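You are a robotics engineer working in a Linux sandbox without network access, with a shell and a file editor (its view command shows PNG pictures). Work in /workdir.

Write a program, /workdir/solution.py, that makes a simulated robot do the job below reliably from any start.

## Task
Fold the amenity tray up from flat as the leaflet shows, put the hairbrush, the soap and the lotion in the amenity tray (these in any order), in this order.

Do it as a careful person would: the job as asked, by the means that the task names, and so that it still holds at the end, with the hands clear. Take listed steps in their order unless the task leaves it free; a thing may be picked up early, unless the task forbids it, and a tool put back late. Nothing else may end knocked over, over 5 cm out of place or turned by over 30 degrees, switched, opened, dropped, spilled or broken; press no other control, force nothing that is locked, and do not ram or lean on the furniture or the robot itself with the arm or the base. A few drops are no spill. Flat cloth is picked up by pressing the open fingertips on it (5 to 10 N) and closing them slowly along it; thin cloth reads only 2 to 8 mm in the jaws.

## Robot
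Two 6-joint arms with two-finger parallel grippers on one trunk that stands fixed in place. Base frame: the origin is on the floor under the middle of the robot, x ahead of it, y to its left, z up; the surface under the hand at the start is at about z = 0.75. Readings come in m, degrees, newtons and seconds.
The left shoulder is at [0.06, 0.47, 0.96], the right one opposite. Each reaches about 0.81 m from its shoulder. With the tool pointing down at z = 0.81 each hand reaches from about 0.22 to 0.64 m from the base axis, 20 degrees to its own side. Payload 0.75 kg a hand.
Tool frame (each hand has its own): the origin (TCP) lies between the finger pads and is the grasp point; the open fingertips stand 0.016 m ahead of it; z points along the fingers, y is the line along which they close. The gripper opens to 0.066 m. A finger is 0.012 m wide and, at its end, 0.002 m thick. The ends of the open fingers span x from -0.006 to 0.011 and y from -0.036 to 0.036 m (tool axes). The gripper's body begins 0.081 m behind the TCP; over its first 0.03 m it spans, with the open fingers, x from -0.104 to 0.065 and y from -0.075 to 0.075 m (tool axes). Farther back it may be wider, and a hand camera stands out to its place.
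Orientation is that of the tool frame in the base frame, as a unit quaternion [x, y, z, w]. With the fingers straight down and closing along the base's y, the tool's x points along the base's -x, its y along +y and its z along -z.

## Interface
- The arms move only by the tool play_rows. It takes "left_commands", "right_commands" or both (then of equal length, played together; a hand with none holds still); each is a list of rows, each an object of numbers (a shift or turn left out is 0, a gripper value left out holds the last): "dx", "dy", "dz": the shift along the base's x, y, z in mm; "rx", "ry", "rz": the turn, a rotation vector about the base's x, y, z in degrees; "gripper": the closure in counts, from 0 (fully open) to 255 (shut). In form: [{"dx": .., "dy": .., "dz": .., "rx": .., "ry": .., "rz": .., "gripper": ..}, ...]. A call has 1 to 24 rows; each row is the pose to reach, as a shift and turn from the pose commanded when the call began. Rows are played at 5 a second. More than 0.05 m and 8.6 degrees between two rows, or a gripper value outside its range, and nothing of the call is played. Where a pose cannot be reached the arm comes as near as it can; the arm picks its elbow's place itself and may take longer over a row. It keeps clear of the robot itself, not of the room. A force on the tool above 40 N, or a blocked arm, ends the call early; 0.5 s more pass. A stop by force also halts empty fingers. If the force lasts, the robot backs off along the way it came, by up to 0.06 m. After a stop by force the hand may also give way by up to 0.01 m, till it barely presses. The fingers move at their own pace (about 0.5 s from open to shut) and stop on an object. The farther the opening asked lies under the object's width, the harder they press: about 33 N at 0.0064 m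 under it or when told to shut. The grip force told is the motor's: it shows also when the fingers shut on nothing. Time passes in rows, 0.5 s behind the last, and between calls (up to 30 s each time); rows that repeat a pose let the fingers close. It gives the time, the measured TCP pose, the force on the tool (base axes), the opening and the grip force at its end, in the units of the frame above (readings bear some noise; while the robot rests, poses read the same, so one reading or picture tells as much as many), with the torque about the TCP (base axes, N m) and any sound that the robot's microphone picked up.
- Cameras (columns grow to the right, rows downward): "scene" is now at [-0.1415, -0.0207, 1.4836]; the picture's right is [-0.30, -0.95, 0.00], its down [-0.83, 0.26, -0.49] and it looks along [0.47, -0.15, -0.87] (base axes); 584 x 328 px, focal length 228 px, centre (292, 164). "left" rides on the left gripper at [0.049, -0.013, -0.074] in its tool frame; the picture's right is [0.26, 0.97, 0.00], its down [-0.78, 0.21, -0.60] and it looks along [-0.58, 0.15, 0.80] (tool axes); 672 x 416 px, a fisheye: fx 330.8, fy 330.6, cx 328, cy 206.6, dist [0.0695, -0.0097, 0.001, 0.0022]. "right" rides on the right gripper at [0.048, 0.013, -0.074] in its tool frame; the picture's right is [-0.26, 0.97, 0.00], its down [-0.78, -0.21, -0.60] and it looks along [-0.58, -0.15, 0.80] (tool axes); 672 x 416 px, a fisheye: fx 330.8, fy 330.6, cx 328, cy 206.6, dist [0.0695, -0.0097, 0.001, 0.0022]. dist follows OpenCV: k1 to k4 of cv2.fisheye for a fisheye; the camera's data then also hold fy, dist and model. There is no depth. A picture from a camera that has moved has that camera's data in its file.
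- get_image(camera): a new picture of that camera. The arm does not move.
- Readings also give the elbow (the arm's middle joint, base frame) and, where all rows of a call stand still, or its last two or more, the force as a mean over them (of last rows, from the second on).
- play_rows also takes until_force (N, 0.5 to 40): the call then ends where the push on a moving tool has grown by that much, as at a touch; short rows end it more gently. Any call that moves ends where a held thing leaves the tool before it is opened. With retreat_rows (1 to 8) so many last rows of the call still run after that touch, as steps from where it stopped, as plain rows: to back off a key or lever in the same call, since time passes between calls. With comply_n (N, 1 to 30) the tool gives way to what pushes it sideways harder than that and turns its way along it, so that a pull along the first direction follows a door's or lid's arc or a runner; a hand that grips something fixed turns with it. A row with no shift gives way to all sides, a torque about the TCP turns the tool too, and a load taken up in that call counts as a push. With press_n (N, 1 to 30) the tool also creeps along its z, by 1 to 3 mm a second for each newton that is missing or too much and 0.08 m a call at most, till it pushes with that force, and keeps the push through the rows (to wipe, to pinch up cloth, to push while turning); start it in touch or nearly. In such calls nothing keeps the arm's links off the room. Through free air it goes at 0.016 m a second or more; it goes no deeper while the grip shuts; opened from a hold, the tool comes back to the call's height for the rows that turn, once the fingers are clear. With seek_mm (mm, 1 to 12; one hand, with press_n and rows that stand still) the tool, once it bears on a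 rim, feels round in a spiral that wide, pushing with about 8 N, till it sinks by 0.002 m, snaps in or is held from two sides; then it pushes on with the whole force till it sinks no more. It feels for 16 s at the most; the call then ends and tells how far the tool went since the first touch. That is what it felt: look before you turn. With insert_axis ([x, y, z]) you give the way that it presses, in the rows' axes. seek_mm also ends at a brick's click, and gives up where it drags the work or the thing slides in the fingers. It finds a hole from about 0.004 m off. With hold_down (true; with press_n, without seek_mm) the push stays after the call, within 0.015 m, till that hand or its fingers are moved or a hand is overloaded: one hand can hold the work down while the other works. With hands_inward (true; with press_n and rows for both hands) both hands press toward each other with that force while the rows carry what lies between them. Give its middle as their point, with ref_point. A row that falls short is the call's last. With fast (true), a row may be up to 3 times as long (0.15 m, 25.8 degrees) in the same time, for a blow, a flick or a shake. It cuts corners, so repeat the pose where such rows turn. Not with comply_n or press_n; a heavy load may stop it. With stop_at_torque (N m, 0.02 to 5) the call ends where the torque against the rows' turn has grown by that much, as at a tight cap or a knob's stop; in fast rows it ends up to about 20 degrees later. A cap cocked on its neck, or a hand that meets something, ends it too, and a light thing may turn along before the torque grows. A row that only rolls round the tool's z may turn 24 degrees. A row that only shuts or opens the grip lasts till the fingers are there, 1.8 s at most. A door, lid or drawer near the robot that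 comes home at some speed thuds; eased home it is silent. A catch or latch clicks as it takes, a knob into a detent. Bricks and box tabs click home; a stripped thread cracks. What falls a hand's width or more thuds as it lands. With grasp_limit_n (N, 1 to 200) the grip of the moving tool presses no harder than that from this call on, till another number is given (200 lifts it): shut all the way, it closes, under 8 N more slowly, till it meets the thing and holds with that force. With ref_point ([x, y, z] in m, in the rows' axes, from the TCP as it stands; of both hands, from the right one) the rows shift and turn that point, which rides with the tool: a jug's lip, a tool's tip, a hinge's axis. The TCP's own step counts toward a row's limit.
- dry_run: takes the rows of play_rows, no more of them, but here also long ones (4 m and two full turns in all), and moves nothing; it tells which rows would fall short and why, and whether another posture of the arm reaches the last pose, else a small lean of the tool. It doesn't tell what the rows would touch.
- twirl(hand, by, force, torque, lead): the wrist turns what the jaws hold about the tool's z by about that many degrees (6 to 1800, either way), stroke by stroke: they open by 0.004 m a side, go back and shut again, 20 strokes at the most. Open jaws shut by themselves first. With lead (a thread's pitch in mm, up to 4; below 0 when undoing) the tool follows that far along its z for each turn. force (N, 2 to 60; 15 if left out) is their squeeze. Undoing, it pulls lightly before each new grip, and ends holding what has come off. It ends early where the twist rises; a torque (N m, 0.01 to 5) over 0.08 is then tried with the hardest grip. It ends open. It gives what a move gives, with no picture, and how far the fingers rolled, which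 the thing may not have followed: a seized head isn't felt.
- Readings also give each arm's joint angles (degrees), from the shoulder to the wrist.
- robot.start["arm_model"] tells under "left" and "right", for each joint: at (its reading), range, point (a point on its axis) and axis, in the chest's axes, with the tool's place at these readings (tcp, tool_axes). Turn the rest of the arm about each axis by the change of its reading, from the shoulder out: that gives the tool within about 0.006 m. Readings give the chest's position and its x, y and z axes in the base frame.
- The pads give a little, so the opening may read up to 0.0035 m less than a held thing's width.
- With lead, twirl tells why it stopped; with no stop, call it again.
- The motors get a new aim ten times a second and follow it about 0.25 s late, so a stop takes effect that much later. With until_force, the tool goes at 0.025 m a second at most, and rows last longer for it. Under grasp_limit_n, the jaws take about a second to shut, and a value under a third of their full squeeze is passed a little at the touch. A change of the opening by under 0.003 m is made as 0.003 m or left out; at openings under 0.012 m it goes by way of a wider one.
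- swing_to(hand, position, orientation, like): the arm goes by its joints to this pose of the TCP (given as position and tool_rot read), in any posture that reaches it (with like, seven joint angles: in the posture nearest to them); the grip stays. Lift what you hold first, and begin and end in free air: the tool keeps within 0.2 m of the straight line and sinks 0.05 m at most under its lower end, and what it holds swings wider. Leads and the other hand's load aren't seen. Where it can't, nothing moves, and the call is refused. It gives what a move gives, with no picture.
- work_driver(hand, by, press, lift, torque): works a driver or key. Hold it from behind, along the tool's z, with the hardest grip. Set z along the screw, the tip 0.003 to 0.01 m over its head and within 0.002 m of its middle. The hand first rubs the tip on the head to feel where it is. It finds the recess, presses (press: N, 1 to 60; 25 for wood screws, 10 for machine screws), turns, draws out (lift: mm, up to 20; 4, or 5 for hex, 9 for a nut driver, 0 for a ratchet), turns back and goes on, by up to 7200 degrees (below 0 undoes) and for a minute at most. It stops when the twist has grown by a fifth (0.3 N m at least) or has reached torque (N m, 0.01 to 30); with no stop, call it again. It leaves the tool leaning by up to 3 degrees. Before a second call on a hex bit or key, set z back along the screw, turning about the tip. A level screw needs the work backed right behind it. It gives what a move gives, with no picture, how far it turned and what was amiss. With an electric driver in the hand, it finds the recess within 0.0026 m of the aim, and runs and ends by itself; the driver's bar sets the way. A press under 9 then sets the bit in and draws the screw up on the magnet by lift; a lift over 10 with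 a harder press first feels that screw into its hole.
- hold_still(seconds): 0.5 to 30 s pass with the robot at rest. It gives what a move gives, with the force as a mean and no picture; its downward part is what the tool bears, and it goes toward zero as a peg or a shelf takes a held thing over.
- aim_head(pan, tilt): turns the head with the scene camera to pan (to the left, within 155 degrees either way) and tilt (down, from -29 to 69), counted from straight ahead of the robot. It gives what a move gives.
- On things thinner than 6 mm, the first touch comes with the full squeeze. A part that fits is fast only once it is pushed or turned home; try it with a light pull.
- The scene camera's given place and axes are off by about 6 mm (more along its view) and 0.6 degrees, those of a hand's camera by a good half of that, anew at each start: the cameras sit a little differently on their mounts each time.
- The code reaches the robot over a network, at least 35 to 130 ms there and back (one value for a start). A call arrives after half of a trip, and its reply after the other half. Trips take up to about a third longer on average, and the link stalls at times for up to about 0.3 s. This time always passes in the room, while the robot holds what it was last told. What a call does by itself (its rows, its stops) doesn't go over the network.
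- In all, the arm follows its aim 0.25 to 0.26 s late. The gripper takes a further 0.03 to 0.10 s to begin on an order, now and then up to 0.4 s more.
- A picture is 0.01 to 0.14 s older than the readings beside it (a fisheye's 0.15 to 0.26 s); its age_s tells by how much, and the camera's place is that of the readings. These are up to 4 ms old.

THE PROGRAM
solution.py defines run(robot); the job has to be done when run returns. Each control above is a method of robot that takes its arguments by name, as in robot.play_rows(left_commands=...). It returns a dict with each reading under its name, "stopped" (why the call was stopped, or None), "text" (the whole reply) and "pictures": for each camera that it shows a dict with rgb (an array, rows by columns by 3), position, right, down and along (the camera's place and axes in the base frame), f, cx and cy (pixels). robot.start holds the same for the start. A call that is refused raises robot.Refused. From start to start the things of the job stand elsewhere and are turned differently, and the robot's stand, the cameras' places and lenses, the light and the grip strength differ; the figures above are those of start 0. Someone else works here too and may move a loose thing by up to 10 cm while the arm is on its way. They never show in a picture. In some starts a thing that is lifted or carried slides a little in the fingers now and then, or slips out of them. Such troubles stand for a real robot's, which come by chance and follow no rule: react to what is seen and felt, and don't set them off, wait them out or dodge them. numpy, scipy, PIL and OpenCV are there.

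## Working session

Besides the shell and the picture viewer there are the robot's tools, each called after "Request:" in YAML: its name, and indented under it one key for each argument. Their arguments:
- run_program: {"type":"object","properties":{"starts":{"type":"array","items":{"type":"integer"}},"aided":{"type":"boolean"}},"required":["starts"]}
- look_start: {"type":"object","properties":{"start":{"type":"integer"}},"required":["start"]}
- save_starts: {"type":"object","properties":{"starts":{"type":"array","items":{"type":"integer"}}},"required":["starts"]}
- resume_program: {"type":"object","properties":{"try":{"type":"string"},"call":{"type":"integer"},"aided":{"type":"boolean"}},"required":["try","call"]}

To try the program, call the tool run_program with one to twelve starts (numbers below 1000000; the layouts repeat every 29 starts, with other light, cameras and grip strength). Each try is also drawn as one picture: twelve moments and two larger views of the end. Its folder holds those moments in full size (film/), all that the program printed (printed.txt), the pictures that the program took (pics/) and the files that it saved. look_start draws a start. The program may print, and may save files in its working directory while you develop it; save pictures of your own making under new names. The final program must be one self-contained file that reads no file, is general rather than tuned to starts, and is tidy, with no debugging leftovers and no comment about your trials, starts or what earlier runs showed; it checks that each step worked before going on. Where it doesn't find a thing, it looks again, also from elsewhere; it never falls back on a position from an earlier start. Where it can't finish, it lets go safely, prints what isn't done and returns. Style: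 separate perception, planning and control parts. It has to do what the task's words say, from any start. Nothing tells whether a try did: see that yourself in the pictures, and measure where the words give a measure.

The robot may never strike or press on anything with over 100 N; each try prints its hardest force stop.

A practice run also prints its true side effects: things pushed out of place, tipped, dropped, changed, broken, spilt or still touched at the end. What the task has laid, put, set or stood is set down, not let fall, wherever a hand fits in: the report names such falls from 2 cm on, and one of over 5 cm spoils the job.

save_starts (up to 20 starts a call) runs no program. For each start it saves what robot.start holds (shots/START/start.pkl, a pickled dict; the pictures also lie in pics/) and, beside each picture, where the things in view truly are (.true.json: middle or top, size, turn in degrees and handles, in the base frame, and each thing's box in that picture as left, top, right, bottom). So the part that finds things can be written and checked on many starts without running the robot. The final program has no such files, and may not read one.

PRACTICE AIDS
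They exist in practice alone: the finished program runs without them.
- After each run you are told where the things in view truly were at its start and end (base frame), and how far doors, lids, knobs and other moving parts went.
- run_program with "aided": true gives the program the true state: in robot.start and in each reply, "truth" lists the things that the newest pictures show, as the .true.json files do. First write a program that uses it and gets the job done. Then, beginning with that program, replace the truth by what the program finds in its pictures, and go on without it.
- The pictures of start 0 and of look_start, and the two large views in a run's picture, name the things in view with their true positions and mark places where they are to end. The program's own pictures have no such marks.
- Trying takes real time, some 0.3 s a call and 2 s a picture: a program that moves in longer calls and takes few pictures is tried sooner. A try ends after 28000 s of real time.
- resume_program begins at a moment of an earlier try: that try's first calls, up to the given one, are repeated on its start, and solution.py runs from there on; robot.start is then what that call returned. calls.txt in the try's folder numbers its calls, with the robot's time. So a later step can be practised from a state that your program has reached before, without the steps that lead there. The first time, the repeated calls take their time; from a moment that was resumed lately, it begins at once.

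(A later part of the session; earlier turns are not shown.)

View /workdir/runs/101_start254/film.png

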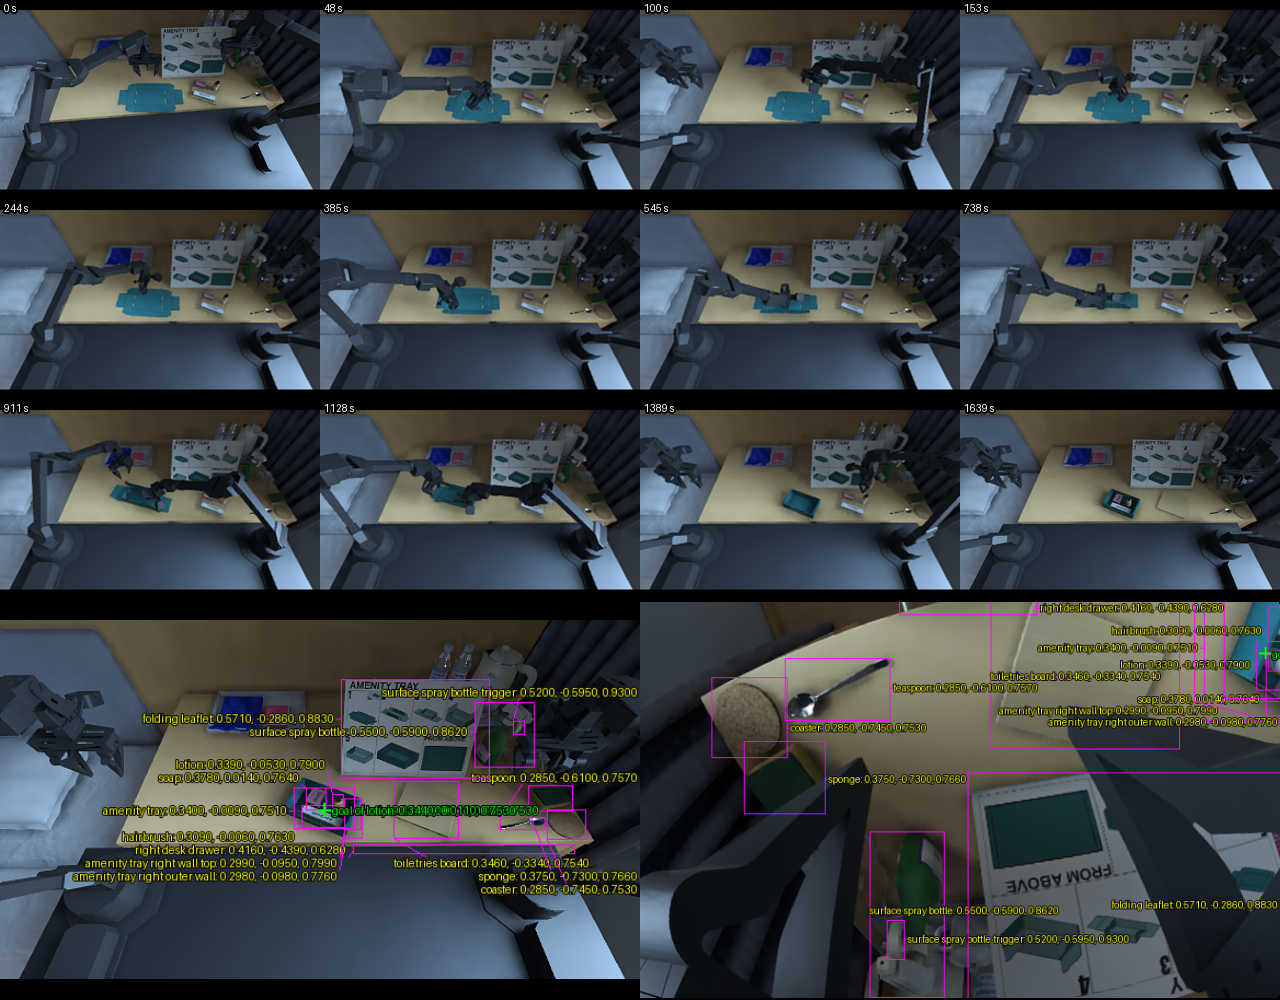

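View /workdir/runs/101_start258/film.png

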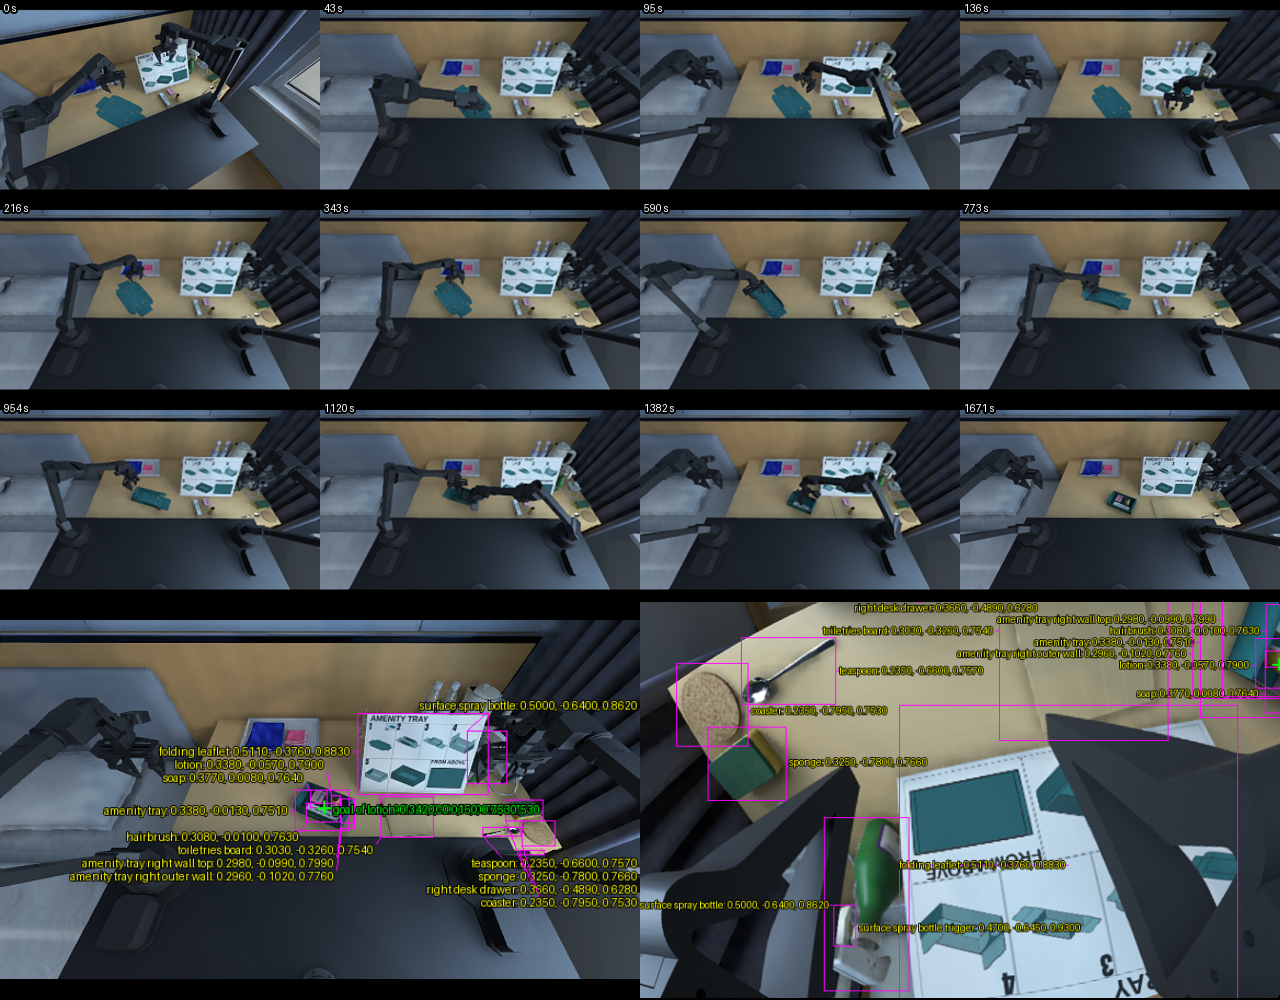

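Request:
run_program:
  starts: [265,266,267,268,269,270,271,272,273,274,275,276]

```text
start 265: the program ran to its end; ended at 1474 s after 681 calls; force stops 0; side effects: none; picture: runs/102_start265/film.png
truly, at the start (base frame, m): amenity tray middle [0.341, 0.205, 0.751], turned -141.0 degrees; hairbrush middle [0.361, -0.192, 0.768], turned 103.0 degrees; amenity tray inside top [0.344, 0.202, 0.753], turned -141.0 degrees; soap middle [0.289, -0.249, 0.769], turned 103.0 degrees; lotion middle [0.269, -0.161, 0.795], turned 103.0 degrees; amenity tray left wall top middle [0.457, 0.3, 0.751], turned to -0.0 degrees (shut 90.0, open 0.0); amenity tray left outer wall middle [0.436, 0.283, 0.751], turned to 0.0 degrees (shut 90.0, open 0.0); amenity tray left inner wall middle [0.478, 0.317, 0.751], turned to -0.0 degrees (shut 90.0, open 0.0); amenity tray left front ear middle [0.383, 0.345, 0.751], turned to -0.0 degrees (shut 90.0, open 0.0); amenity tray left back ear middle [0.486, 0.219, 0.751], turned to 0.0 degrees (shut 90.0, open 0.0); toiletries board middle [0.314, -0.202, 0.754], turned 103.0 degrees; folding leaflet middle [0.522, -0.211, 0.883], turned -89.0 degrees; amenity tray front wall middle [0.288, 0.27, 0.751], turned to -0.0 degrees (shut 90.0, open 0.0); amenity tray back wall middle [0.394, 0.141, 0.751], turned to -0.0 degrees (shut 90.0, open 0.0); amenity tray right back ear middle [0.3, 0.066, 0.751], turned to -0.0 degrees (shut 90.0, open 0.0); amenity tray right outer wall middle [0.246, 0.128, 0.751], turned to 0.0 degrees (shut 90.0, open 0.0)
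truly, at the end (base frame, m): amenity tray middle [0.335, 0.015, 0.751], turned 44.0 degrees; hairbrush middle [0.308, 0.028, 0.763], turned 44.0 degrees; amenity tray inside top [0.333, 0.018, 0.753], turned 44.0 degrees; soap middle [0.376, 0.021, 0.764], turned -47.0 degrees; lotion middle [0.318, -0.027, 0.79], turned -93.0 degrees; surface spray bottle trigger middle [0.47, -0.545, 0.93], turned to -0.0 degrees (shut 0.0, open 20.0); teaspoon middle [0.235, -0.56, 0.757], turned -82.0 degrees; surface spray bottle middle [0.5, -0.54, 0.862], turned 10.0 degrees; sponge middle [0.325, -0.68, 0.766]; coaster middle [0.235, -0.695, 0.753], turned -90.0 degrees; toiletries board middle [0.314, -0.202, 0.754], turned 103.0 degrees; folding leaflet middle [0.522, -0.211, 0.883], turned -89.0 degrees; kettle cord middle [0.531, -0.648, 0.762]; kettle plug middle [0.508, -0.702, 0.783], turned -90.0 degrees; right desk drawer middle [0.366, -0.389, 0.628], slid to 0.0 (shut 0.0, open 0.36)
truly, parts that move: amenity tray left wall top turns from 90 (shut) to 0 (open) degrees: -0 at the start, -0 to 98.9 on the way, 91.3 at the end; amenity tray left outer wall turns from 90 (shut) to 0 (open) degrees: 0 at the start, -0.1 to 90.5 on the way, 89.4 at the end; amenity tray left inner wall turns from 90 (shut) to 0 (open) degrees: -0 at the start, -0 to 110.4 on the way, 87.9 at the end; amenity tray left front ear turns from 90 (shut) to 0 (open) degrees: -0 at the start, -21.7 to 137.1 on the way, 89.5 at the end; amenity tray left back ear turns from 90 (shut) to 0 (open) degrees: 0 at the start, -56.1 to 144.6 on the way, 89.5 at the end; amenity tray front wall turns from 90 (shut) to 0 (open) degrees: -0 at the start, -0 to 145.9 on the way, 89.4 at the end; amenity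 tray back wall turns from 90 (shut) to 0 (open) degrees: -0 at the start, -0 to 153.8 on the way, 90.1 at the end; amenity tray right back ear turns from 90 (shut) to 0 (open) degrees: -0 at the start, -56.1 to 138.6 on the way, 89.5 at the end

start 266: the program ran to its end; ended at 1579 s after 731 calls; force stops 0; side effects: none; picture: runs/102_start266/film.png
truly, at the start (base frame, m): amenity tray middle [0.326, 0.117, 0.751], turned -100.0 degrees; hairbrush middle [0.377, -0.158, 0.768], turned 155.0 degrees; amenity tray inside top [0.33, 0.116, 0.753], turned -100.0 degrees; soap middle [0.379, -0.25, 0.769], turned 155.0 degrees; lotion middle [0.297, -0.212, 0.795], turned 155.0 degrees; toiletries board middle [0.357, -0.201, 0.754], turned 155.0 degrees; amenity tray right inner wall middle [0.297, -0.057, 0.751], turned to -0.0 degrees (shut 90.0, open 0.0); folding leaflet middle [0.595, -0.29, 0.883], turned -90.0 degrees; amenity tray right wall top middle [0.301, -0.031, 0.751], turned to -0.0 degrees (shut 90.0, open 0.0); amenity tray right back ear middle [0.387, -0.015, 0.751], turned to -0.0 degrees (shut 90.0, open 0.0); amenity tray right outer wall middle [0.306, -0.004, 0.751], turned to 0.0 degrees (shut 90.0, open 0.0); amenity tray front wall middle [0.244, 0.131, 0.751], turned to -0.0 degrees (shut 90.0, open 0.0); amenity tray right front ear middle [0.226, 0.012, 0.751], turned to 0.0 degrees (shut 90.0, open 0.0); amenity tray back wall middle [0.408, 0.103, 0.751], turned to -0.0 degrees (shut 90.0, open 0.0); amenity tray left front ear middle [0.266, 0.25, 0.751], turned to -0.0 degrees (shut 90.0, open 0.0); amenity tray left outer wall middle [0.347, 0.238, 0.751], turned to 0.0 degrees (shut 90.0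, open 0.0)
truly, at the end (base frame, m): amenity tray middle [0.333, -0.01, 0.751], turned 1.0 degrees; hairbrush middle [0.325, 0.015, 0.763], turned 0.0 degrees; amenity tray inside top [0.333, -0.006, 0.753], turned 1.0 degrees; soap middle [0.371, -0.036, 0.764], turned 90.0 degrees; lotion middle [0.292, -0.031, 0.79], turned -83.0 degrees; surface spray bottle trigger middle [0.52, -0.595, 0.93], turned to -0.0 degrees (shut 0.0, open 20.0); teaspoon middle [0.285, -0.61, 0.757], turned -82.0 degrees; surface spray bottle middle [0.55, -0.59, 0.862], turned 10.0 degrees; sponge middle [0.375, -0.73, 0.766]; coaster middle [0.285, -0.745, 0.753], turned -90.0 degrees; toiletries board middle [0.357, -0.201, 0.754], turned 155.0 degrees; folding leaflet middle [0.595, -0.29, 0.883], turned -90.0 degrees; right desk drawer middle [0.416, -0.439, 0.628], slid to 0.0 (shut 0.0, open 0.36)
truly, parts that move: amenity tray right inner wall turns from 90 (shut) to 0 (open) degrees: -0 at the start, -0 to 107.6 on the way, 88.3 at the end; amenity tray right wall top turns from 90 (shut) to 0 (open) degrees: -0 at the start, -0 to 99.8 on the way, 90.9 at the end; amenity tray right back ear turns from 90 (shut) to 0 (open) degrees: -0 at the start, -27.8 to 137.9 on the way, 89.5 at the end; amenity tray right outer wall turns from 90 (shut) to 0 (open) degrees: 0 at the start, -0.1 to 90.5 on the way, 89.4 at the end; amenity tray front wall turns from 90 (shut) to 0 (open) degrees: -0 at the start, -0 to 157.9 on the way, 89.4 at the end; amenity tray right front ear turns from 90 (shut) to 0 (open) degrees: 0 at the start, -69.6 to 145.6 on the way, 89.5 at the end; amenity tray back wall turns from 90 (shut) to 0 (open) degrees: -0 at the start, -0 to 148.4 on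 the way, 90 at the end; amenity tray left front ear turns from 90 (shut) to 0 (open) degrees: -0 at the start, -69.6 to 138.8 on the way, 89.5 at the end

start 267: the program ran to its end; ended at 1617 s after 758 calls; force stops 0; side effects: none; picture: runs/102_start267/film.png
truly, at the start (base frame, m): amenity tray middle [0.439, 0.111, 0.751], turned -41.0 degrees; hairbrush middle [0.266, -0.348, 0.768], turned -84.0 degrees; amenity tray inside top [0.442, 0.114, 0.753], turned -41.0 degrees; soap middle [0.344, -0.3, 0.769], turned -84.0 degrees; lotion middle [0.354, -0.389, 0.795], turned -84.0 degrees; amenity tray front wall middle [0.385, 0.048, 0.751], turned to -0.0 degrees (shut 90.0, open 0.0); amenity tray left front ear middle [0.294, 0.128, 0.751], turned to -0.0 degrees (shut 90.0, open 0.0); amenity tray left outer wall middle [0.346, 0.191, 0.751], turned to 0.0 degrees (shut 90.0, open 0.0); amenity tray left wall top middle [0.326, 0.209, 0.751], turned to -0.0 degrees (shut 90.0, open 0.0); amenity tray left inner wall middle [0.305, 0.226, 0.751], turned to -0.0 degrees (shut 90.0, open 0.0); amenity tray right front ear middle [0.477, -0.03, 0.751], turned to 0.0 degrees (shut 90.0, open 0.0); amenity tray back wall middle [0.493, 0.174, 0.751], turned to -0.0 degrees (shut 90.0, open 0.0); amenity tray left back ear middle [0.401, 0.252, 0.751], turned to 0.0 degrees (shut 90.0, open 0.0); folding leaflet middle [0.54, -0.294, 0.883], turned -90.0 degrees; amenity tray right outer wall middle [0.532, 0.031, 0.751], turned to 0.0 degrees (shut 90.0, open 0.0); amenity tray right wall top middle [0.553, 0.013, 0.751], turned to -0.0 degrees (shut 90.0, open 0.0)
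truly, at the end (base frame, m): amenity tray middle [0.333, -0.008, 0.751], turned 72.0 degrees; hairbrush middle [0.303, -0.008, 0.763], turned 72.0 degrees; amenity tray inside top [0.329, -0.007, 0.753], turned 72.0 degrees; soap middle [0.365, 0.02, 0.764], turned 162.0 degrees; lotion middle [0.337, -0.055, 0.79], turned 79.0 degrees; surface spray bottle trigger middle [0.52, -0.595, 0.93], turned to -0.0 degrees (shut 0.0, open 20.0); toiletries board middle [0.314, -0.343, 0.754], turned -84.0 degrees; teaspoon middle [0.285, -0.61, 0.757], turned -82.0 degrees; surface spray bottle middle [0.55, -0.59, 0.862], turned 10.0 degrees; folding leaflet middle [0.54, -0.294, 0.883], turned -90.0 degrees; sponge middle [0.375, -0.73, 0.766]; coaster middle [0.285, -0.745, 0.753], turned -90.0 degrees; right desk drawer middle [0.416, -0.439, 0.628], slid to 0.0 (shut 0.0, open 0.36); amenity tray left wall top middle [0.304, -0.098, 0.8], turned to 90.4 degrees (shut 90.0, open 0.0); amenity tray left outer wall middle [0.303, -0.102, 0.776], turned to 89.4 degrees (shut 90.0, open 0.0)
truly, parts that move: amenity tray front wall turns from 90 (shut) to 0 (open) degrees: -0 at the start, -0 to 148 on the way, 89.4 at the end; amenity tray left front ear turns from 90 (shut) to 0 (open) degrees: -0 at the start, -27.6 to 140.1 on the way, 89.5 at the end; amenity tray left outer wall turns from 90 (shut) to 0 (open) degrees: 0 at the start, -0.1 to 90.5 on the way, 89.4 at the end; amenity tray left wall top turns from 90 (shut) to 0 (open) degrees: -0 at the start, -0 to 99.2 on the way, 90.4 at the end; amenity tray left inner wall turns from 90 (shut) to 0 (open) degrees: -0 at the start, -0.2 to 106.6 on the way, 88.7 at the end; amenity tray right front ear turns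 from 90 (shut) to 0 (open) degrees: 0 at the start, -27.6 to 144.4 on the way, 89.5 at the end; amenity tray back wall turns from 90 (shut) to 0 (open) degrees: -0 at the start, -0 to 149.3 on the way, 89.9 at the end; amenity tray left back ear turns from 90 (shut) to 0 (open) degrees: 0 at the start, -31.2 to 146.9 on the way, 89.5 at the end

start 268: the program ran to its end; ended at 1715 s after 723 calls; force stops 0; side effects: none; picture: runs/102_start268/film.png
truly, at the start (base frame, m): amenity tray middle [0.505, 0.067, 0.751], turned 96.0 degrees; hairbrush middle [0.541, -0.322, 0.768], turned 97.0 degrees; amenity tray inside top [0.501, 0.066, 0.753], turned 96.0 degrees; soap middle [0.463, -0.371, 0.769], turned 97.0 degrees; lotion middle [0.452, -0.282, 0.795], turned 97.0 degrees; amenity tray left back ear middle [0.436, -0.061, 0.751], turned to 0.0 degrees (shut 90.0, open 0.0); toiletries board middle [0.493, -0.327, 0.754], turned 97.0 degrees; amenity tray left inner wall middle [0.523, -0.109, 0.751], turned to -0.0 degrees (shut 90.0, open 0.0); amenity tray left wall top middle [0.52, -0.082, 0.751], turned to -0.0 degrees (shut 90.0, open 0.0); amenity tray left outer wall middle [0.518, -0.055, 0.751], turned to 0.0 degrees (shut 90.0, open 0.0); amenity tray back wall middle [0.423, 0.058, 0.751], turned to -0.0 degrees (shut 90.0, open 0.0); amenity tray right back ear middle [0.412, 0.179, 0.751], turned to -0.0 degrees (shut 90.0, open 0.0); amenity tray left front ear middle [0.599, -0.045, 0.751], turned to -0.0 degrees (shut 90.0, open 0.0); amenity tray right outer wall middle [0.493, 0.189, 0.751], turned to 0.0 degrees (shut 90.0, open 0.0); amenity tray right wall top middle [0.49, 0.216, 0.751], turned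 to -0.0 degrees (shut 90.0, open 0.0); amenity tray right inner wall middle [0.488, 0.243, 0.751], turned to -0.0 degrees (shut 90.0, open 0.0)
truly, at the end (base frame, m): amenity tray middle [0.332, 0.106, 0.072], turned 153.0 degrees; hairbrush middle [0.541, -0.322, 0.768], turned 97.0 degrees; amenity tray inside top [0.334, 0.11, 0.071], turned 153.0 degrees; soap middle [0.463, -0.371, 0.769], turned 97.0 degrees; lotion middle [0.452, -0.282, 0.795], turned 97.0 degrees; teaspoon middle [0.435, -0.61, 0.757], turned -82.0 degrees; toiletries board middle [0.493, -0.327, 0.754], turned 97.0 degrees; coaster middle [0.435, -0.745, 0.753], turned -90.0 degrees; surface spray bottle trigger middle [0.67, -0.595, 0.93], turned to -0.0 degrees (shut 0.0, open 20.0); sponge middle [0.525, -0.73, 0.766]
truly, parts that move: amenity tray left back ear turns from 90 (shut) to 0 (open) degrees: 0 at the start, -29.1 to 0.2 on the way, -14 at the end; amenity tray left inner wall turns from 90 (shut) to 0 (open) degrees: -0 at the start, -0 to 31.5 on the way, 10.3 at the end; amenity tray left wall top turns from 90 (shut) to 0 (open) degrees: -0 at the start, -0 to 12.4 on the way, 0.2 at the end; amenity tray left outer wall turns from 90 (shut) to 0 (open) degrees: 0 at the start, -0.1 to 0.3 on the way, 0 at the end; amenity tray back wall turns from 90 (shut) to 0 (open) degrees: -0 at the start, -0 to 148.8 on the way, 87.9 at the end; amenity tray right back ear turns from 90 (shut) to 0 (open) degrees: -0 at the start, -29.1 to 139.3 on the way, 89.5 at the end; amenity tray left front ear turns from 90 (shut) to 0 (open) degrees: -0 at the start, -65.6 to -0 on the way, -35.7 at the end; amenity tray right outer wall turns from 90 (shut) to 0 (open) degrees: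 0 at the start, -0.1 to 90.5 on the way, 89.4 at the end
Not done: close the other end; put the toiletries in the tray (the amenity tray is not to be seen).

start 269: the program ran to its end; ended at 437 s after 210 calls; force stops 1, the hardest at 40 N; side effects: amenity is still touched; picture: runs/102_start269/film.png
truly, at the start (base frame, m): amenity tray middle [0.35, 0.288, 0.751], turned -91.0 degrees; hairbrush middle [0.364, -0.097, 0.768], turned 106.0 degrees; amenity tray inside top [0.354, 0.288, 0.753], turned -91.0 degrees; soap middle [0.295, -0.159, 0.769], turned 106.0 degrees; lotion middle [0.27, -0.072, 0.795], turned 106.0 degrees; amenity tray left back ear middle [0.434, 0.408, 0.751], turned to 0.0 degrees (shut 90.0, open 0.0); toiletries board middle [0.318, -0.11, 0.754], turned 106.0 degrees; amenity tray left outer wall middle [0.352, 0.411, 0.751], turned to 0.0 degrees (shut 90.0, open 0.0); amenity tray left wall top middle [0.352, 0.438, 0.751], turned to -0.0 degrees (shut 90.0, open 0.0); amenity tray back wall middle [0.433, 0.287, 0.751], turned to -0.0 degrees (shut 90.0, open 0.0); amenity tray left inner wall middle [0.353, 0.465, 0.751], turned to -0.0 degrees (shut 90.0, open 0.0); amenity tray right inner wall middle [0.348, 0.112, 0.751], turned to -0.0 degrees (shut 90.0, open 0.0); amenity tray right wall top middle [0.348, 0.139, 0.751], turned to -0.0 degrees (shut 90.0, open 0.0); amenity tray left front ear middle [0.27, 0.41, 0.751], turned to -0.0 degrees (shut 90.0, open 0.0); amenity tray right front ear middle [0.267, 0.169, 0.751], turned to 0.0 degrees (shut 90.0, open 0.0); amenity tray right outer wall middle [0.349, 0.166, 0.751], turned to 0.0 degrees (shut 90.0, open 0.0)
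truly, at the end (base frame, m): amenity tray middle [0.234, 0.24, 0.814], turned -24.0 degrees; hairbrush middle [0.364, -0.097, 0.768], turned 106.0 degrees; amenity tray inside top [0.236, 0.244, 0.814], turned -24.0 degrees; soap middle [0.295, -0.159, 0.769], turned 106.0 degrees; lotion middle [0.27, -0.072, 0.795], turned 106.0 degrees; surface spray bottle trigger middle [0.47, -0.495, 0.93], turned to -0.0 degrees (shut 0.0, open 20.0); amenity tray left back ear middle [0.161, 0.36, 0.85], turned to 1.1 degrees (shut 90.0, open 0.0); amenity tray back wall middle [0.267, 0.315, 0.813], turned to 25.4 degrees (shut 90.0, open 0.0); teaspoon middle [0.235, -0.51, 0.757], turned -82.0 degrees; amenity tray left outer wall middle [0.127, 0.287, 0.851], turned to -0.2 degrees (shut 90.0, open 0.0); amenity tray left wall top middle [0.103, 0.298, 0.859], turned to -0.1 degrees (shut 90.0, open 0.0); amenity tray left inner wall middle [0.08, 0.308, 0.867], turned to -0.1 degrees (shut 90.0, open 0.0); sponge middle [0.325, -0.63, 0.766]; surface spray bottle middle [0.5, -0.49, 0.862], turned 10.0 degrees; coaster middle [0.235, -0.645, 0.753], turned -90.0 degrees; amenity tray right back ear middle [0.371, 0.268, 0.776], turned to 0.0 degrees (shut 90.0, open 0.0)
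truly, parts that move: amenity tray left back ear turns from 90 (shut) to 0 (open) degrees: 0 at the start, 0 to 1.1 on the way, 1.1 at the end; amenity tray left outer wall turns from 90 (shut) to 0 (open) degrees: 0 at the start, -0.2 to 0.8 on the way, -0.2 at the end; amenity tray left wall top turns from 90 (shut) to 0 (open) degrees: -0 at the start, -0.1 to -0 on the way, -0.1 at the end; amenity tray back wall turns from 90 (shut) to 0 (open) degrees: -0 at the start, -0 to 56 on the way, 25.4 at the end; amenity tray left inner wall turns from 90 (shut) to 0 (open) degrees: -0 at the start, -0.1 to -0 on the way, -0.1 at the end; amenity tray right inner wall turns from 90 (shut) to 0 (open) degrees: -0 at the start, -0 to 1.9 on the way, 1.9 at the end; amenity tray right wall top turns from 90 (shut) to 0 (open) degrees: -0 at the start, -0 to 1.8 on the way, 1.7 at the end; amenity tray left front ear turns from 90 (shut) to 0 (open) degrees: -0 at the start, -0.1 to 0.1 on the way, -0.1 at the end
Not done: fold the long walls up; close one end; close the other end; put the toiletries in the tray (the blank cannot be brought within reach).

start 270: the program ran to its end; ended at 1495 s after 712 calls; force stops 0; side effects: none; picture: runs/102_start270/film.png
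truly, at the start (base frame, m): amenity tray middle [0.525, 0.177, 0.751], turned -84.0 degrees; hairbrush middle [0.46, -0.149, 0.768], turned 171.0 degrees; amenity tray inside top [0.529, 0.177, 0.753], turned -84.0 degrees; soap middle [0.486, -0.237, 0.769], turned 171.0 degrees; lotion middle [0.397, -0.223, 0.795], turned 171.0 degrees; toiletries board middle [0.452, -0.196, 0.754], turned 171.0 degrees; amenity tray right front ear middle [0.456, 0.048, 0.751], turned to 0.0 degrees (shut 90.0, open 0.0); amenity tray right inner wall middle [0.543, 0.001, 0.751], turned to -0.0 degrees (shut 90.0, open 0.0); amenity tray right wall top middle [0.54, 0.028, 0.751], turned to -0.0 degrees (shut 90.0, open 0.0); amenity tray right outer wall middle [0.538, 0.055, 0.751], turned to 0.0 degrees (shut 90.0, open 0.0); amenity tray front wall middle [0.442, 0.168, 0.751], turned to -0.0 degrees (shut 90.0, open 0.0); folding leaflet middle [0.668, -0.259, 0.883], turned -88.0 degrees; amenity tray right back ear middle [0.619, 0.065, 0.751], turned to -0.0 degrees (shut 90.0, open 0.0); amenity tray left front ear middle [0.431, 0.288, 0.751], turned to -0.0 degrees (shut 90.0, open 0.0)
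truly, at the end (base frame, m): amenity tray middle [0.405, 0.014, 0.751], turned 84.0 degrees; hairbrush middle [0.375, 0.006, 0.763], turned -96.0 degrees; amenity tray inside top [0.401, 0.014, 0.753], turned 84.0 degrees; soap middle [0.43, 0.046, 0.764], turned -6.0 degrees; lotion middle [0.418, -0.03, 0.79], turned 46.0 degrees; teaspoon middle [0.385, -0.56, 0.757], turned -82.0 degrees; coaster middle [0.385, -0.695, 0.753], turned -90.0 degrees; surface spray bottle trigger middle [0.62, -0.545, 0.93], turned to -0.0 degrees (shut 0.0, open 20.0); sponge middle [0.475, -0.68, 0.766]; toiletries board middle [0.452, -0.196, 0.754], turned 171.0 degrees; surface spray bottle middle [0.65, -0.54, 0.862], turned 10.0 degrees
truly, parts that move: amenity tray right front ear turns from 90 (shut) to 0 (open) degrees: 0 at the start, -20.5 to 147.6 on the way, 89.5 at the end; amenity tray right inner wall turns from 90 (shut) to 0 (open) degrees: -0 at the start, -0 to 110.4 on the way, 88.5 at the end; amenity tray right wall top turns from 90 (shut) to 0 (open) degrees: -0 at the start, -0 to 99.5 on the way, 90.6 at the end; amenity tray right outer wall turns from 90 (shut) to 0 (open) degrees: 0 at the start, -0.1 to 90.5 on the way, 89.4 at the end; amenity tray front wall turns from 90 (shut) to 0 (open) degrees: -0 at the start, -0 to 145.4 on the way, 89.4 at the end; amenity tray right back ear turns from 90 (shut) to 0 (open) degrees: -0 at the start, -27.9 to 137.4 on the way, 89.5 at the end; amenity tray left front ear turns from 90 (shut) to 0 (open) degrees: -0 at the start, -20.5 to 138.4 on the way, 89.5 at the end; amenity tray left inner wall turns from 90 (shut) to 0 (open) degrees: -0 at the start, -0.1 to 109.9 on the way, 88.1 at the end

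start 271: the program ran to its end; ended at 1586 s after 744 calls; force stops 0; side effects: none; picture: runs/102_start271/film.png
truly, at the start (base frame, m): amenity tray middle [0.435, 0.053, 0.751], turned 86.0 degrees; hairbrush middle [0.429, -0.308, 0.768], turned -6.0 degrees; amenity tray inside top [0.431, 0.054, 0.753], turned 86.0 degrees; soap middle [0.397, -0.221, 0.769], turned -6.0 degrees; lotion middle [0.487, -0.23, 0.795], turned -6.0 degrees; toiletries board middle [0.433, -0.26, 0.754], turned -6.0 degrees; amenity tray left inner wall middle [0.423, -0.123, 0.751], turned to -0.0 degrees (shut 90.0, open 0.0); amenity tray left wall top middle [0.425, -0.096, 0.751], turned to -0.0 degrees (shut 90.0, open 0.0); amenity tray left back ear middle [0.345, -0.061, 0.751], turned to 0.0 degrees (shut 90.0, open 0.0); amenity tray left outer wall middle [0.426, -0.069, 0.751], turned to 0.0 degrees (shut 90.0, open 0.0); amenity tray back wall middle [0.352, 0.059, 0.751], turned to -0.0 degrees (shut 90.0, open 0.0); amenity tray left front ear middle [0.508, -0.073, 0.751], turned to -0.0 degrees (shut 90.0, open 0.0); amenity tray right back ear middle [0.362, 0.179, 0.751], turned to -0.0 degrees (shut 90.0, open 0.0); folding leaflet middle [0.645, -0.34, 0.883], turned -90.0 degrees; amenity tray right outer wall middle [0.444, 0.176, 0.751], turned to 0.0 degrees (shut 90.0, open 0.0); amenity tray right wall top middle [0.445, 0.203, 0.751], turned to -0.0 degrees (shut 90.0, open 0.0)
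truly, at the end (base frame, m): amenity tray middle [0.364, -0.027, 0.751], turned -93.0 degrees; hairbrush middle [0.335, -0.036, 0.763], turned -94.0 degrees; amenity tray inside top [0.368, -0.027, 0.753], turned -93.0 degrees; soap middle [0.387, 0.008, 0.764], turned -3.0 degrees; lotion middle [0.381, -0.068, 0.79], turned -129.0 degrees; teaspoon middle [0.335, -0.66, 0.757], turned -82.0 degrees; surface spray bottle trigger middle [0.57, -0.645, 0.93], turned to -0.0 degrees (shut 0.0, open 20.0); toiletries board middle [0.434, -0.26, 0.754], turned -6.0 degrees; surface spray bottle middle [0.6, -0.64, 0.862], turned 10.0 degrees; coaster middle [0.335, -0.795, 0.753], turned -90.0 degrees; amenity tray right wall top middle [0.359, -0.122, 0.8], turned to 90.4 degrees (shut 90.0, open 0.0); sponge middle [0.425, -0.78, 0.766]; folding leaflet middle [0.645, -0.34, 0.883], turned -90.0 degrees; amenity tray right front ear middle [0.326, -0.12, 0.774], turned to 89.5 degrees (shut 90.0, open 0.0); amenity tray right outer wall middle [0.359, -0.125, 0.776], turned to 89.4 degrees (shut 90.0, open 0.0); amenity tray right inner wall middle [0.359, -0.118, 0.776], turned to 88.7 degrees (shut 90.0, open 0.0)
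truly, parts that move: amenity tray left inner wall turns from 90 (shut) to 0 (open) degrees: -0 at the start, -0 to 108.1 on the way, 88.8 at the end; amenity tray left wall top turns from 90 (shut) to 0 (open) degrees: -0 at the start, -0 to 98.7 on the way, 90.4 at the end; amenity tray left back ear turns from 90 (shut) to 0 (open) degrees: 0 at the start, -61.2 to 143.7 on the way, 89.5 at the end; amenity tray left outer wall turns from 90 (shut) to 0 (open) degrees: 0 at the start, -0.1 to 90.5 on the way, 89.4 at the end; amenity tray back wall turns from 90 (shut) to 0 (open) degrees: -0 at the start, -0 to 154.7 on the way, 89.4 at the end; amenity tray left front ear turns from 90 (shut) to 0 (open) degrees: -0 at the start, -20.2 to 138.3 on the way, 89.5 at the end; amenity tray right back ear turns from 90 (shut) to 0 (open) degrees: -0 at the start, -61.2 to 140.7 on the way, 89.5 at the end; amenity tray right outer wall turns from 90 (shut) to 0 (open) degrees: 0 at the start, -0.2 to 90.5 on the way, 89.4 at the end

start 272: the program ran to its end; ended at 1606 s after 747 calls; force stops 0; side effects: none; picture: runs/102_start272/film.png
truly, at the start (base frame, m): amenity tray middle [0.324, 0.033, 0.751], turned -127.0 degrees; hairbrush middle [0.351, -0.413, 0.768], turned 66.0 degrees; amenity tray inside top [0.327, 0.031, 0.753], turned -127.0 degrees; soap middle [0.259, -0.416, 0.769], turned 66.0 degrees; lotion middle [0.296, -0.334, 0.795], turned 66.0 degrees; amenity tray back wall middle [0.39, -0.017, 0.751], turned to -0.0 degrees (shut 90.0, open 0.0); amenity tray front wall middle [0.258, 0.084, 0.751], turned to -0.0 degrees (shut 90.0, open 0.0); amenity tray left outer wall middle [0.399, 0.131, 0.751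], turned to 0.0 degrees (shut 90.0, open 0.0); amenity tray left back ear middle [0.462, 0.08, 0.751], turned to 0.0 degrees (shut 90.0, open 0.0); amenity tray right outer wall middle [0.25, -0.064, 0.751], turned to 0.0 degrees (shut 90.0, open 0.0); amenity tray left wall top middle [0.415, 0.152, 0.751], turned to -0.0 degrees (shut 90.0, open 0.0); amenity tray right back ear middle [0.316, -0.112, 0.751], turned to -0.0 degrees (shut 90.0, open 0.0); amenity tray left front ear middle [0.332, 0.179, 0.751], turned to -0.0 degrees (shut 90.0, open 0.0); amenity tray right wall top middle [0.233, -0.086, 0.751], turned to -0.0 degrees (shut 90.0, open 0.0); amenity tray left inner wall middle [0.431, 0.174, 0.751], turned to -0.0 degrees (shut 90.0, open 0.0); amenity tray right front ear middle [0.186, -0.013, 0.751], turned to -0.0 degrees (shut 90.0, open 0.0)
truly, at the end (base frame, m): amenity tray middle [0.345, -0.011, 0.751], turned 67.0 degrees; hairbrush middle [0.313, -0.01, 0.763], turned -112.0 degrees; amenity tray inside top [0.341, -0.009, 0.753], turned 67.0 degrees; soap middle [0.38, 0.014, 0.764], turned -22.0 degrees; lotion middle [0.345, -0.062, 0.79], turned -72.0 degrees; toiletries board middle [0.307, -0.393, 0.754], turned 66.0 degrees; surface spray bottle middle [0.5, -0.64, 0.862], turned 10.0 degrees; teaspoon middle [0.235, -0.66, 0.757], turned -82.0 degrees; folding leaflet middle [0.545, -0.34, 0.883], turned -90.0 degrees; sponge middle [0.325, -0.78, 0.766]; right desk drawer middle [0.366, -0.489, 0.628], slid to 0.0 (shut 0.0, open 0.36); coaster middle [0.235, -0.795, 0.753], turned -90.0 degrees; amenity tray left wall top middle [0.308, -0.099, 0.799], turned to 91.2 degrees (shut 90.0, open 0.0); amenity tray left outer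 wall middle [0.307, -0.102, 0.776], turned to 89.4 degrees (shut 90.0, open 0.0)
truly, parts that move: amenity tray back wall turns from 90 (shut) to 0 (open) degrees: -0 at the start, -0 to 152.4 on the way, 89.9 at the end; amenity tray front wall turns from 90 (shut) to 0 (open) degrees: -0 at the start, -0 to 153.3 on the way, 89.4 at the end; amenity tray left outer wall turns from 90 (shut) to 0 (open) degrees: 0 at the start, -0.1 to 90.5 on the way, 89.4 at the end; amenity tray left back ear turns from 90 (shut) to 0 (open) degrees: 0 at the start, -43.4 to 144.6 on the way, 89.5 at the end; amenity tray right outer wall turns from 90 (shut) to 0 (open) degrees: 0 at the start, -0.1 to 90.5 on the way, 89.4 at the end; amenity tray left wall top turns from 90 (shut) to 0 (open) degrees: -0 at the start, -0 to 99.2 on the way, 91.2 at the end; amenity tray right back ear turns from 90 (shut) to 0 (open) degrees: -0 at the start, -43.4 to 138.9 on the way, 89.5 at the end; amenity tray left front ear turns from 90 (shut) to 0 (open) degrees: -0 at the start, -54.6 to 138.1 on the way, 89.5 at the end

start 273: the program ran to its end; ended at 1457 s after 686 calls; force stops 0; side effects: none; picture: runs/102_start273/film.png
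truly, at the start (base frame, m): amenity tray middle [0.489, 0.083, 0.751], turned -82.0 degrees; hairbrush middle [0.409, -0.333, 0.768], turned -105.0 degrees; amenity tray inside top [0.493, 0.083, 0.753], turned -82.0 degrees; soap middle [0.499, -0.316, 0.769], turned -105.0 degrees; lotion middle [0.476, -0.402, 0.795], turned -105.0 degrees; amenity tray front wall middle [0.407, 0.072, 0.751], turned to -0.0 degrees (shut 90.0, open 0.0); amenity tray right front ear middle [0.424, -0.048, 0.751], turned to 0.0 degrees (shut 90.0, open 0.0); amenity tray left front ear middle [0.392, 0.192, 0.751], turned to -0.0 degrees (shut 90.0, open 0.0); amenity tray right outer wall middle [0.505, -0.039, 0.751], turned to 0.0 degrees (shut 90.0, open 0.0); amenity tray right wall top middle [0.509, -0.066, 0.751], turned to -0.0 degrees (shut 90.0, open 0.0); amenity tray left outer wall middle [0.473, 0.204, 0.751], turned to 0.0 degrees (shut 90.0, open 0.0); amenity tray right inner wall middle [0.513, -0.092, 0.751], turned to -0.0 degrees (shut 90.0, open 0.0); amenity tray left wall top middle [0.469, 0.231, 0.751], turned to -0.0 degrees (shut 90.0, open 0.0); amenity tray back wall middle [0.572, 0.094, 0.751], turned to -0.0 degrees (shut 90.0, open 0.0); amenity tray left inner wall middle [0.466, 0.258, 0.751], turned to -0.0 degrees (shut 90.0, open 0.0); toiletries board middle [0.455, -0.345, 0.754], turned -105.0 degrees
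truly, at the end (base frame, m): amenity tray middle [0.401, -0.045, 0.751], turned 90.0 degrees; hairbrush middle [0.372, -0.053, 0.763], turned 90.0 degrees; amenity tray inside top [0.397, -0.045, 0.753], turned 90.0 degrees; soap middle [0.424, -0.007, 0.764], turned 0.0 degrees; lotion middle [0.419, -0.084, 0.79], turned 165.0 degrees; teaspoon middle [0.385, -0.61, 0.757], turned -82.0 degrees; toiletries board middle [0.455, -0.345, 0.754], turned -105.0 degrees; surface spray bottle trigger middle [0.62, -0.595, 0.93], turned to -0.0 degrees (shut 0.0, open 20.0); coaster middle [0.385, -0.745, 0.753], turned -90.0 degrees; amenity tray left wall top middle [0.401, -0.14, 0.799], turned to 91.6 degrees (shut 90.0, open 0.0); sponge middle [0.475, -0.73, 0.766]; amenity tray left back ear middle [0.368, -0.14, 0.774], turned to 89.5 degrees (shut 90.0, open 0.0); amenity tray left outer wall middle [0.401, -0.144, 0.776], turned to 89.4 degrees (shut 90.0, open 0.0); amenity tray left inner wall middle [0.401, -0.137, 0.776], turned to 87.5 degrees (shut 90.0, open 0.0); surface spray bottle middle [0.65, -0.59, 0.862], turned 10.0 degrees
truly, parts that move: amenity tray front wall turns from 90 (shut) to 0 (open) degrees: -0 at the start, -0 to 146.5 on the way, 89.4 at the end; amenity tray right front ear turns from 90 (shut) to 0 (open) degrees: 0 at the start, -27.9 to 145.6 on the way, 89.5 at the end; amenity tray left front ear turns from 90 (shut) to 0 (open) degrees: -0 at the start, -27.9 to 138.1 on the way, 89.5 at the end; amenity tray right outer wall turns from 90 (shut) to 0 (open) degrees: 0 at the start, -0.1 to 90.5 on the way, 89.4 at the end; amenity tray right wall top turns from 90 (shut) to 0 (open) degrees: -0 at the start, -0 to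 99.2 on the way, 91.4 at the end; amenity tray left outer wall turns from 90 (shut) to 0 (open) degrees: 0 at the start, -0.1 to 90.5 on the way, 89.4 at the end; amenity tray right inner wall turns from 90 (shut) to 0 (open) degrees: -0 at the start, -0 to 110 on the way, 87.7 at the end; amenity tray left wall top turns from 90 (shut) to 0 (open) degrees: -0 at the start, -0 to 98.8 on the way, 91.6 at the end

start 274: the program ran to its end; ended at 1642 s after 809 calls; force stops 1, the hardest at 40 N; side effects: none; picture: runs/102_start274/film.png
truly, at the start (base frame, m): amenity tray middle [0.521, 0.185, 0.751], turned 14.0 degrees; hairbrush middle [0.445, -0.178, 0.768], turned -1.0 degrees; amenity tray inside top [0.52, 0.189, 0.753], turned 14.0 degrees; soap middle [0.407, -0.094, 0.769], turned -1.0 degrees; lotion middle [0.497, -0.096, 0.795], turned -1.0 degrees; toiletries board middle [0.446, -0.13, 0.754], turned -1.0 degrees; amenity tray left back ear middle [0.385, 0.237, 0.751], turned to 0.0 degrees (shut 90.0, open 0.0); amenity tray back wall middle [0.501, 0.266, 0.751], turned to -0.0 degrees (shut 90.0, open 0.0); amenity tray left outer wall middle [0.402, 0.157, 0.751], turned to 0.0 degrees (shut 90.0, open 0.0); amenity tray left wall top middle [0.375, 0.15, 0.751], turned to -0.0 degrees (shut 90.0, open 0.0); amenity tray left inner wall middle [0.349, 0.144, 0.751], turned to -0.0 degrees (shut 90.0, open 0.0); amenity tray left front ear middle [0.423, 0.078, 0.751], turned to -0.0 degrees (shut 90.0, open 0.0); folding leaflet middle [0.659, -0.277, 0.883], turned -90.0 degrees; amenity tray front wall middle [0.541, 0.105, 0.751], turned to -0.0 degrees (shut 90.0, open 0.0); amenity tray right back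 ear middle [0.619, 0.293, 0.751], turned to -0.0 degrees (shut 90.0, open 0.0); amenity tray right outer wall middle [0.64, 0.214, 0.751], turned to 0.0 degrees (shut 90.0, open 0.0)
truly, at the end (base frame, m): amenity tray middle [0.432, 0.04, 0.751], turned 174.0 degrees; hairbrush middle [0.427, 0.067, 0.763], turned -6.0 degrees; amenity tray inside top [0.432, 0.036, 0.753], turned 174.0 degrees; soap middle [0.465, 0.009, 0.764], turned 84.0 degrees; lotion middle [0.391, 0.026, 0.79], turned -37.0 degrees; teaspoon middle [0.385, -0.56, 0.757], turned -82.0 degrees; surface spray bottle trigger middle [0.62, -0.545, 0.93], turned to -0.0 degrees (shut 0.0, open 20.0); coaster middle [0.385, -0.695, 0.753], turned -90.0 degrees; sponge middle [0.475, -0.68, 0.766]; surface spray bottle middle [0.65, -0.54, 0.862], turned 10.0 degrees
truly, parts that move: amenity tray left back ear turns from 90 (shut) to 0 (open) degrees: 0 at the start, -51.3 to 148 on the way, 89.5 at the end; amenity tray back wall turns from 90 (shut) to 0 (open) degrees: -0 at the start, -0 to 151.9 on the way, 89.4 at the end; amenity tray left outer wall turns from 90 (shut) to 0 (open) degrees: 0 at the start, -0.1 to 90.5 on the way, 89.4 at the end; amenity tray left wall top turns from 90 (shut) to 0 (open) degrees: -0 at the start, -0.1 to 99.2 on the way, 91.5 at the end; amenity tray left inner wall turns from 90 (shut) to 0 (open) degrees: -0 at the start, -0 to 105.1 on the way, 87.6 at the end; amenity tray left front ear turns from 90 (shut) to 0 (open) degrees: -0 at the start, -20.8 to 138.2 on the way, 89.5 at the end; amenity tray front wall turns from 90 (shut) to 0 (open) degrees: -0 at the start, -0 to 145.6 on the way, 90 at the end; amenity tray right back ear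 turns from 90 (shut) to 0 (open) degrees: -0 at the start, -51.3 to 137.8 on the way, 89.5 at the end

start 275: the program ran to its end; ended at 1683 s after 746 calls; force stops 0; side effects: none; picture: runs/102_start275/film.png
truly, at the start (base frame, m): amenity tray middle [0.557, 0.207, 0.751], turned -120.0 degrees; hairbrush middle [0.519, -0.159, 0.768], turned 98.0 degrees; amenity tray inside top [0.56, 0.205, 0.753], turned -120.0 degrees; soap middle [0.442, -0.21, 0.769], turned 98.0 degrees; lotion middle [0.43, -0.121, 0.795], turned 98.0 degrees; amenity tray right front ear middle [0.426, 0.143, 0.751], turned to 0.0 degrees (shut 90.0, open 0.0); amenity tray front wall middle [0.485, 0.248, 0.751], turned to -0.0 degrees (shut 90.0, open 0.0); amenity tray right outer wall middle [0.496, 0.101, 0.751], turned to 0.0 degrees (shut 90.0, open 0.0); amenity tray right wall top middle [0.482, 0.077, 0.751], turned to -0.0 degrees (shut 90.0, open 0.0); amenity tray right inner wall middle [0.468, 0.054, 0.751], turned to -0.0 degrees (shut 90.0, open 0.0); toiletries board middle [0.471, -0.165, 0.754], turned 98.0 degrees; amenity tray right back ear middle [0.567, 0.061, 0.751], turned to -0.0 degrees (shut 90.0, open 0.0); amenity tray left front ear middle [0.546, 0.352, 0.751], turned to -0.0 degrees (shut 90.0, open 0.0); amenity tray back wall middle [0.629, 0.165, 0.751], turned to -0.0 degrees (shut 90.0, open 0.0); amenity tray left outer wall middle [0.618, 0.313, 0.751], turned to 0.0 degrees (shut 90.0, open 0.0); amenity tray left wall top middle [0.632, 0.336, 0.751], turned to -0.0 degrees (shut 90.0, open 0.0)
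truly, at the end (base frame, m): amenity tray middle [0.486, 0.012, 0.751], turned 2.0 degrees; hairbrush middle [0.492, 0.036, 0.763], turned -178.0 degrees; amenity tray inside top [0.485, 0.016, 0.753], turned 2.0 degrees; soap middle [0.446, -0.015, 0.764], turned 92.0 degrees; lotion middle [0.526, -0.005, 0.79], turned 130.0 degrees; teaspoon middle [0.435, -0.51, 0.757], turned -82.0 degrees; coaster middle [0.435, -0.645, 0.753], turned -90.0 degrees; sponge middle [0.525, -0.63, 0.766]; surface spray bottle trigger middle [0.67, -0.495, 0.93], turned to -0.0 degrees (shut 0.0, open 20.0)
truly, parts that move: amenity tray right front ear turns from 90 (shut) to 0 (open) degrees: 0 at the start, -36.3 to 144.1 on the way, 89.5 at the end; amenity tray front wall turns from 90 (shut) to 0 (open) degrees: -0 at the start, -0 to 150.5 on the way, 89.4 at the end; amenity tray right outer wall turns from 90 (shut) to 0 (open) degrees: 0 at the start, -0.1 to 90.5 on the way, 89.4 at the end; amenity tray right wall top turns from 90 (shut) to 0 (open) degrees: -0 at the start, -0 to 99.5 on the way, 90.9 at the end; amenity tray right inner wall turns from 90 (shut) to 0 (open) degrees: -0 at the start, -0.1 to 106.5 on the way, 88.2 at the end; amenity tray right back ear turns from 90 (shut) to 0 (open) degrees: -0 at the start, -39.3 to 136.9 on the way, 89.5 at the end; amenity tray left front ear turns from 90 (shut) to 0 (open) degrees: -0 at the start, -36.3 to 137.3 on the way, 89.5 at the end; amenity tray back wall turns from 90 (shut) to 0 (open) degrees: -0 at the start, -0 to 151.2 on the way, 90 at the end

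start 276: the program ran to its end; ended at 1535 s after 708 calls; force stops 0; side effects: none; picture: runs/102_start276/film.png
truly, at the start (base frame, m): amenity tray middle [0.552, 0.193, 0.751], turned 84.0 degrees; hairbrush middle [0.411, -0.204, 0.768], turned -107.0 degrees; amenity tray inside top [0.549, 0.193, 0.753], turned 84.0 degrees; soap middle [0.502, -0.19, 0.769], turned -107.0 degrees; lotion middle [0.476, -0.277, 0.795], turned -107.0 degrees; amenity tray left back ear middle [0.459, 0.081, 0.751], turned to 0.0 degrees (shut 90.0, open 0.0); amenity tray back wall middle [0.47, 0.201, 0.751], turned to -0.0 degrees (shut 90.0, open 0.0); amenity tray left outer wall middle [0.54, 0.071, 0.751], turned to 0.0 degrees (shut 90.0, open 0.0); amenity tray left wall top middle [0.537, 0.043, 0.751], turned to -0.0 degrees (shut 90.0, open 0.0); amenity tray left inner wall middle [0.534, 0.017, 0.751], turned to -0.0 degrees (shut 90.0, open 0.0); amenity tray right back ear middle [0.484, 0.321, 0.751], turned to -0.0 degrees (shut 90.0, open 0.0); toiletries board middle [0.457, -0.218, 0.754], turned -107.0 degrees; amenity tray right outer wall middle [0.565, 0.314, 0.751], turned to 0.0 degrees (shut 90.0, open 0.0); amenity tray left front ear middle [0.621, 0.064, 0.751], turned to -0.0 degrees (shut 90.0, open 0.0); amenity tray front wall middle [0.635, 0.184, 0.751], turned to -0.0 degrees (shut 90.0, open 0.0); amenity tray right wall top middle [0.568, 0.342, 0.751], turned to -0.0 degrees (shut 90.0, open 0.0)
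truly, at the end (base frame, m): amenity tray middle [0.408, 0.011, 0.751], turned -89.0 degrees; hairbrush middle [0.379, 0.002, 0.763], turned -89.0 degrees; amenity tray inside top [0.412, 0.011, 0.753], turned -89.0 degrees; soap middle [0.426, 0.046, 0.764], turned 1.0 degrees; lotion middle [0.428, -0.031, 0.79], turned 134.0 degrees; teaspoon middle [0.385, -0.56, 0.757], turned -82.0 degrees; surface spray bottle trigger middle [0.62, -0.545, 0.93], turned to -0.0 degrees (shut 0.0, open 20.0); coaster middle [0.385, -0.695, 0.753], turned -90.0 degrees; sponge middle [0.475, -0.68, 0.766]; toiletries board middle [0.457, -0.218, 0.754], turned -107.0 degrees; surface spray bottle middle [0.65, -0.54, 0.862], turned 10.0 degrees; amenity tray left wall top middle [0.407, 0.106, 0.799], turned to 91.7 degrees (shut 90.0, open 0.0)
truly, parts that move: amenity tray left back ear turns from 90 (shut) to 0 (open) degrees: 0 at the start, -27.8 to 143.6 on the way, 89.5 at the end; amenity tray back wall turns from 90 (shut) to 0 (open) degrees: -0 at the start, -0 to 148.3 on the way, 89.4 at the end; amenity tray left outer wall turns from 90 (shut) to 0 (open) degrees: 0 at the start, -0.1 to 90.5 on the way, 89.4 at the end; amenity tray left wall top turns from 90 (shut) to 0 (open) degrees: -0 at the start, -0 to 99.2 on the way, 91.7 at the end; amenity tray left inner wall turns from 90 (shut) to 0 (open) degrees: -0 at the start, -0 to 110.4 on the way, 87.5 at the end; amenity tray right back ear turns from 90 (shut) to 0 (open) degrees: -0 at the start, -27.8 to 138.2 on the way, 89.5 at the end; amenity tray right outer wall turns from 90 (shut) to 0 (open) degrees: 0 at the start, -0.1 to 90.5 on the way, 89.4 at the end; amenity tray left front ear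 turns from 90 (shut) to 0 (open) degrees: -0 at the start, -24.3 to 138.2 on the way, 89.5 at the end
```

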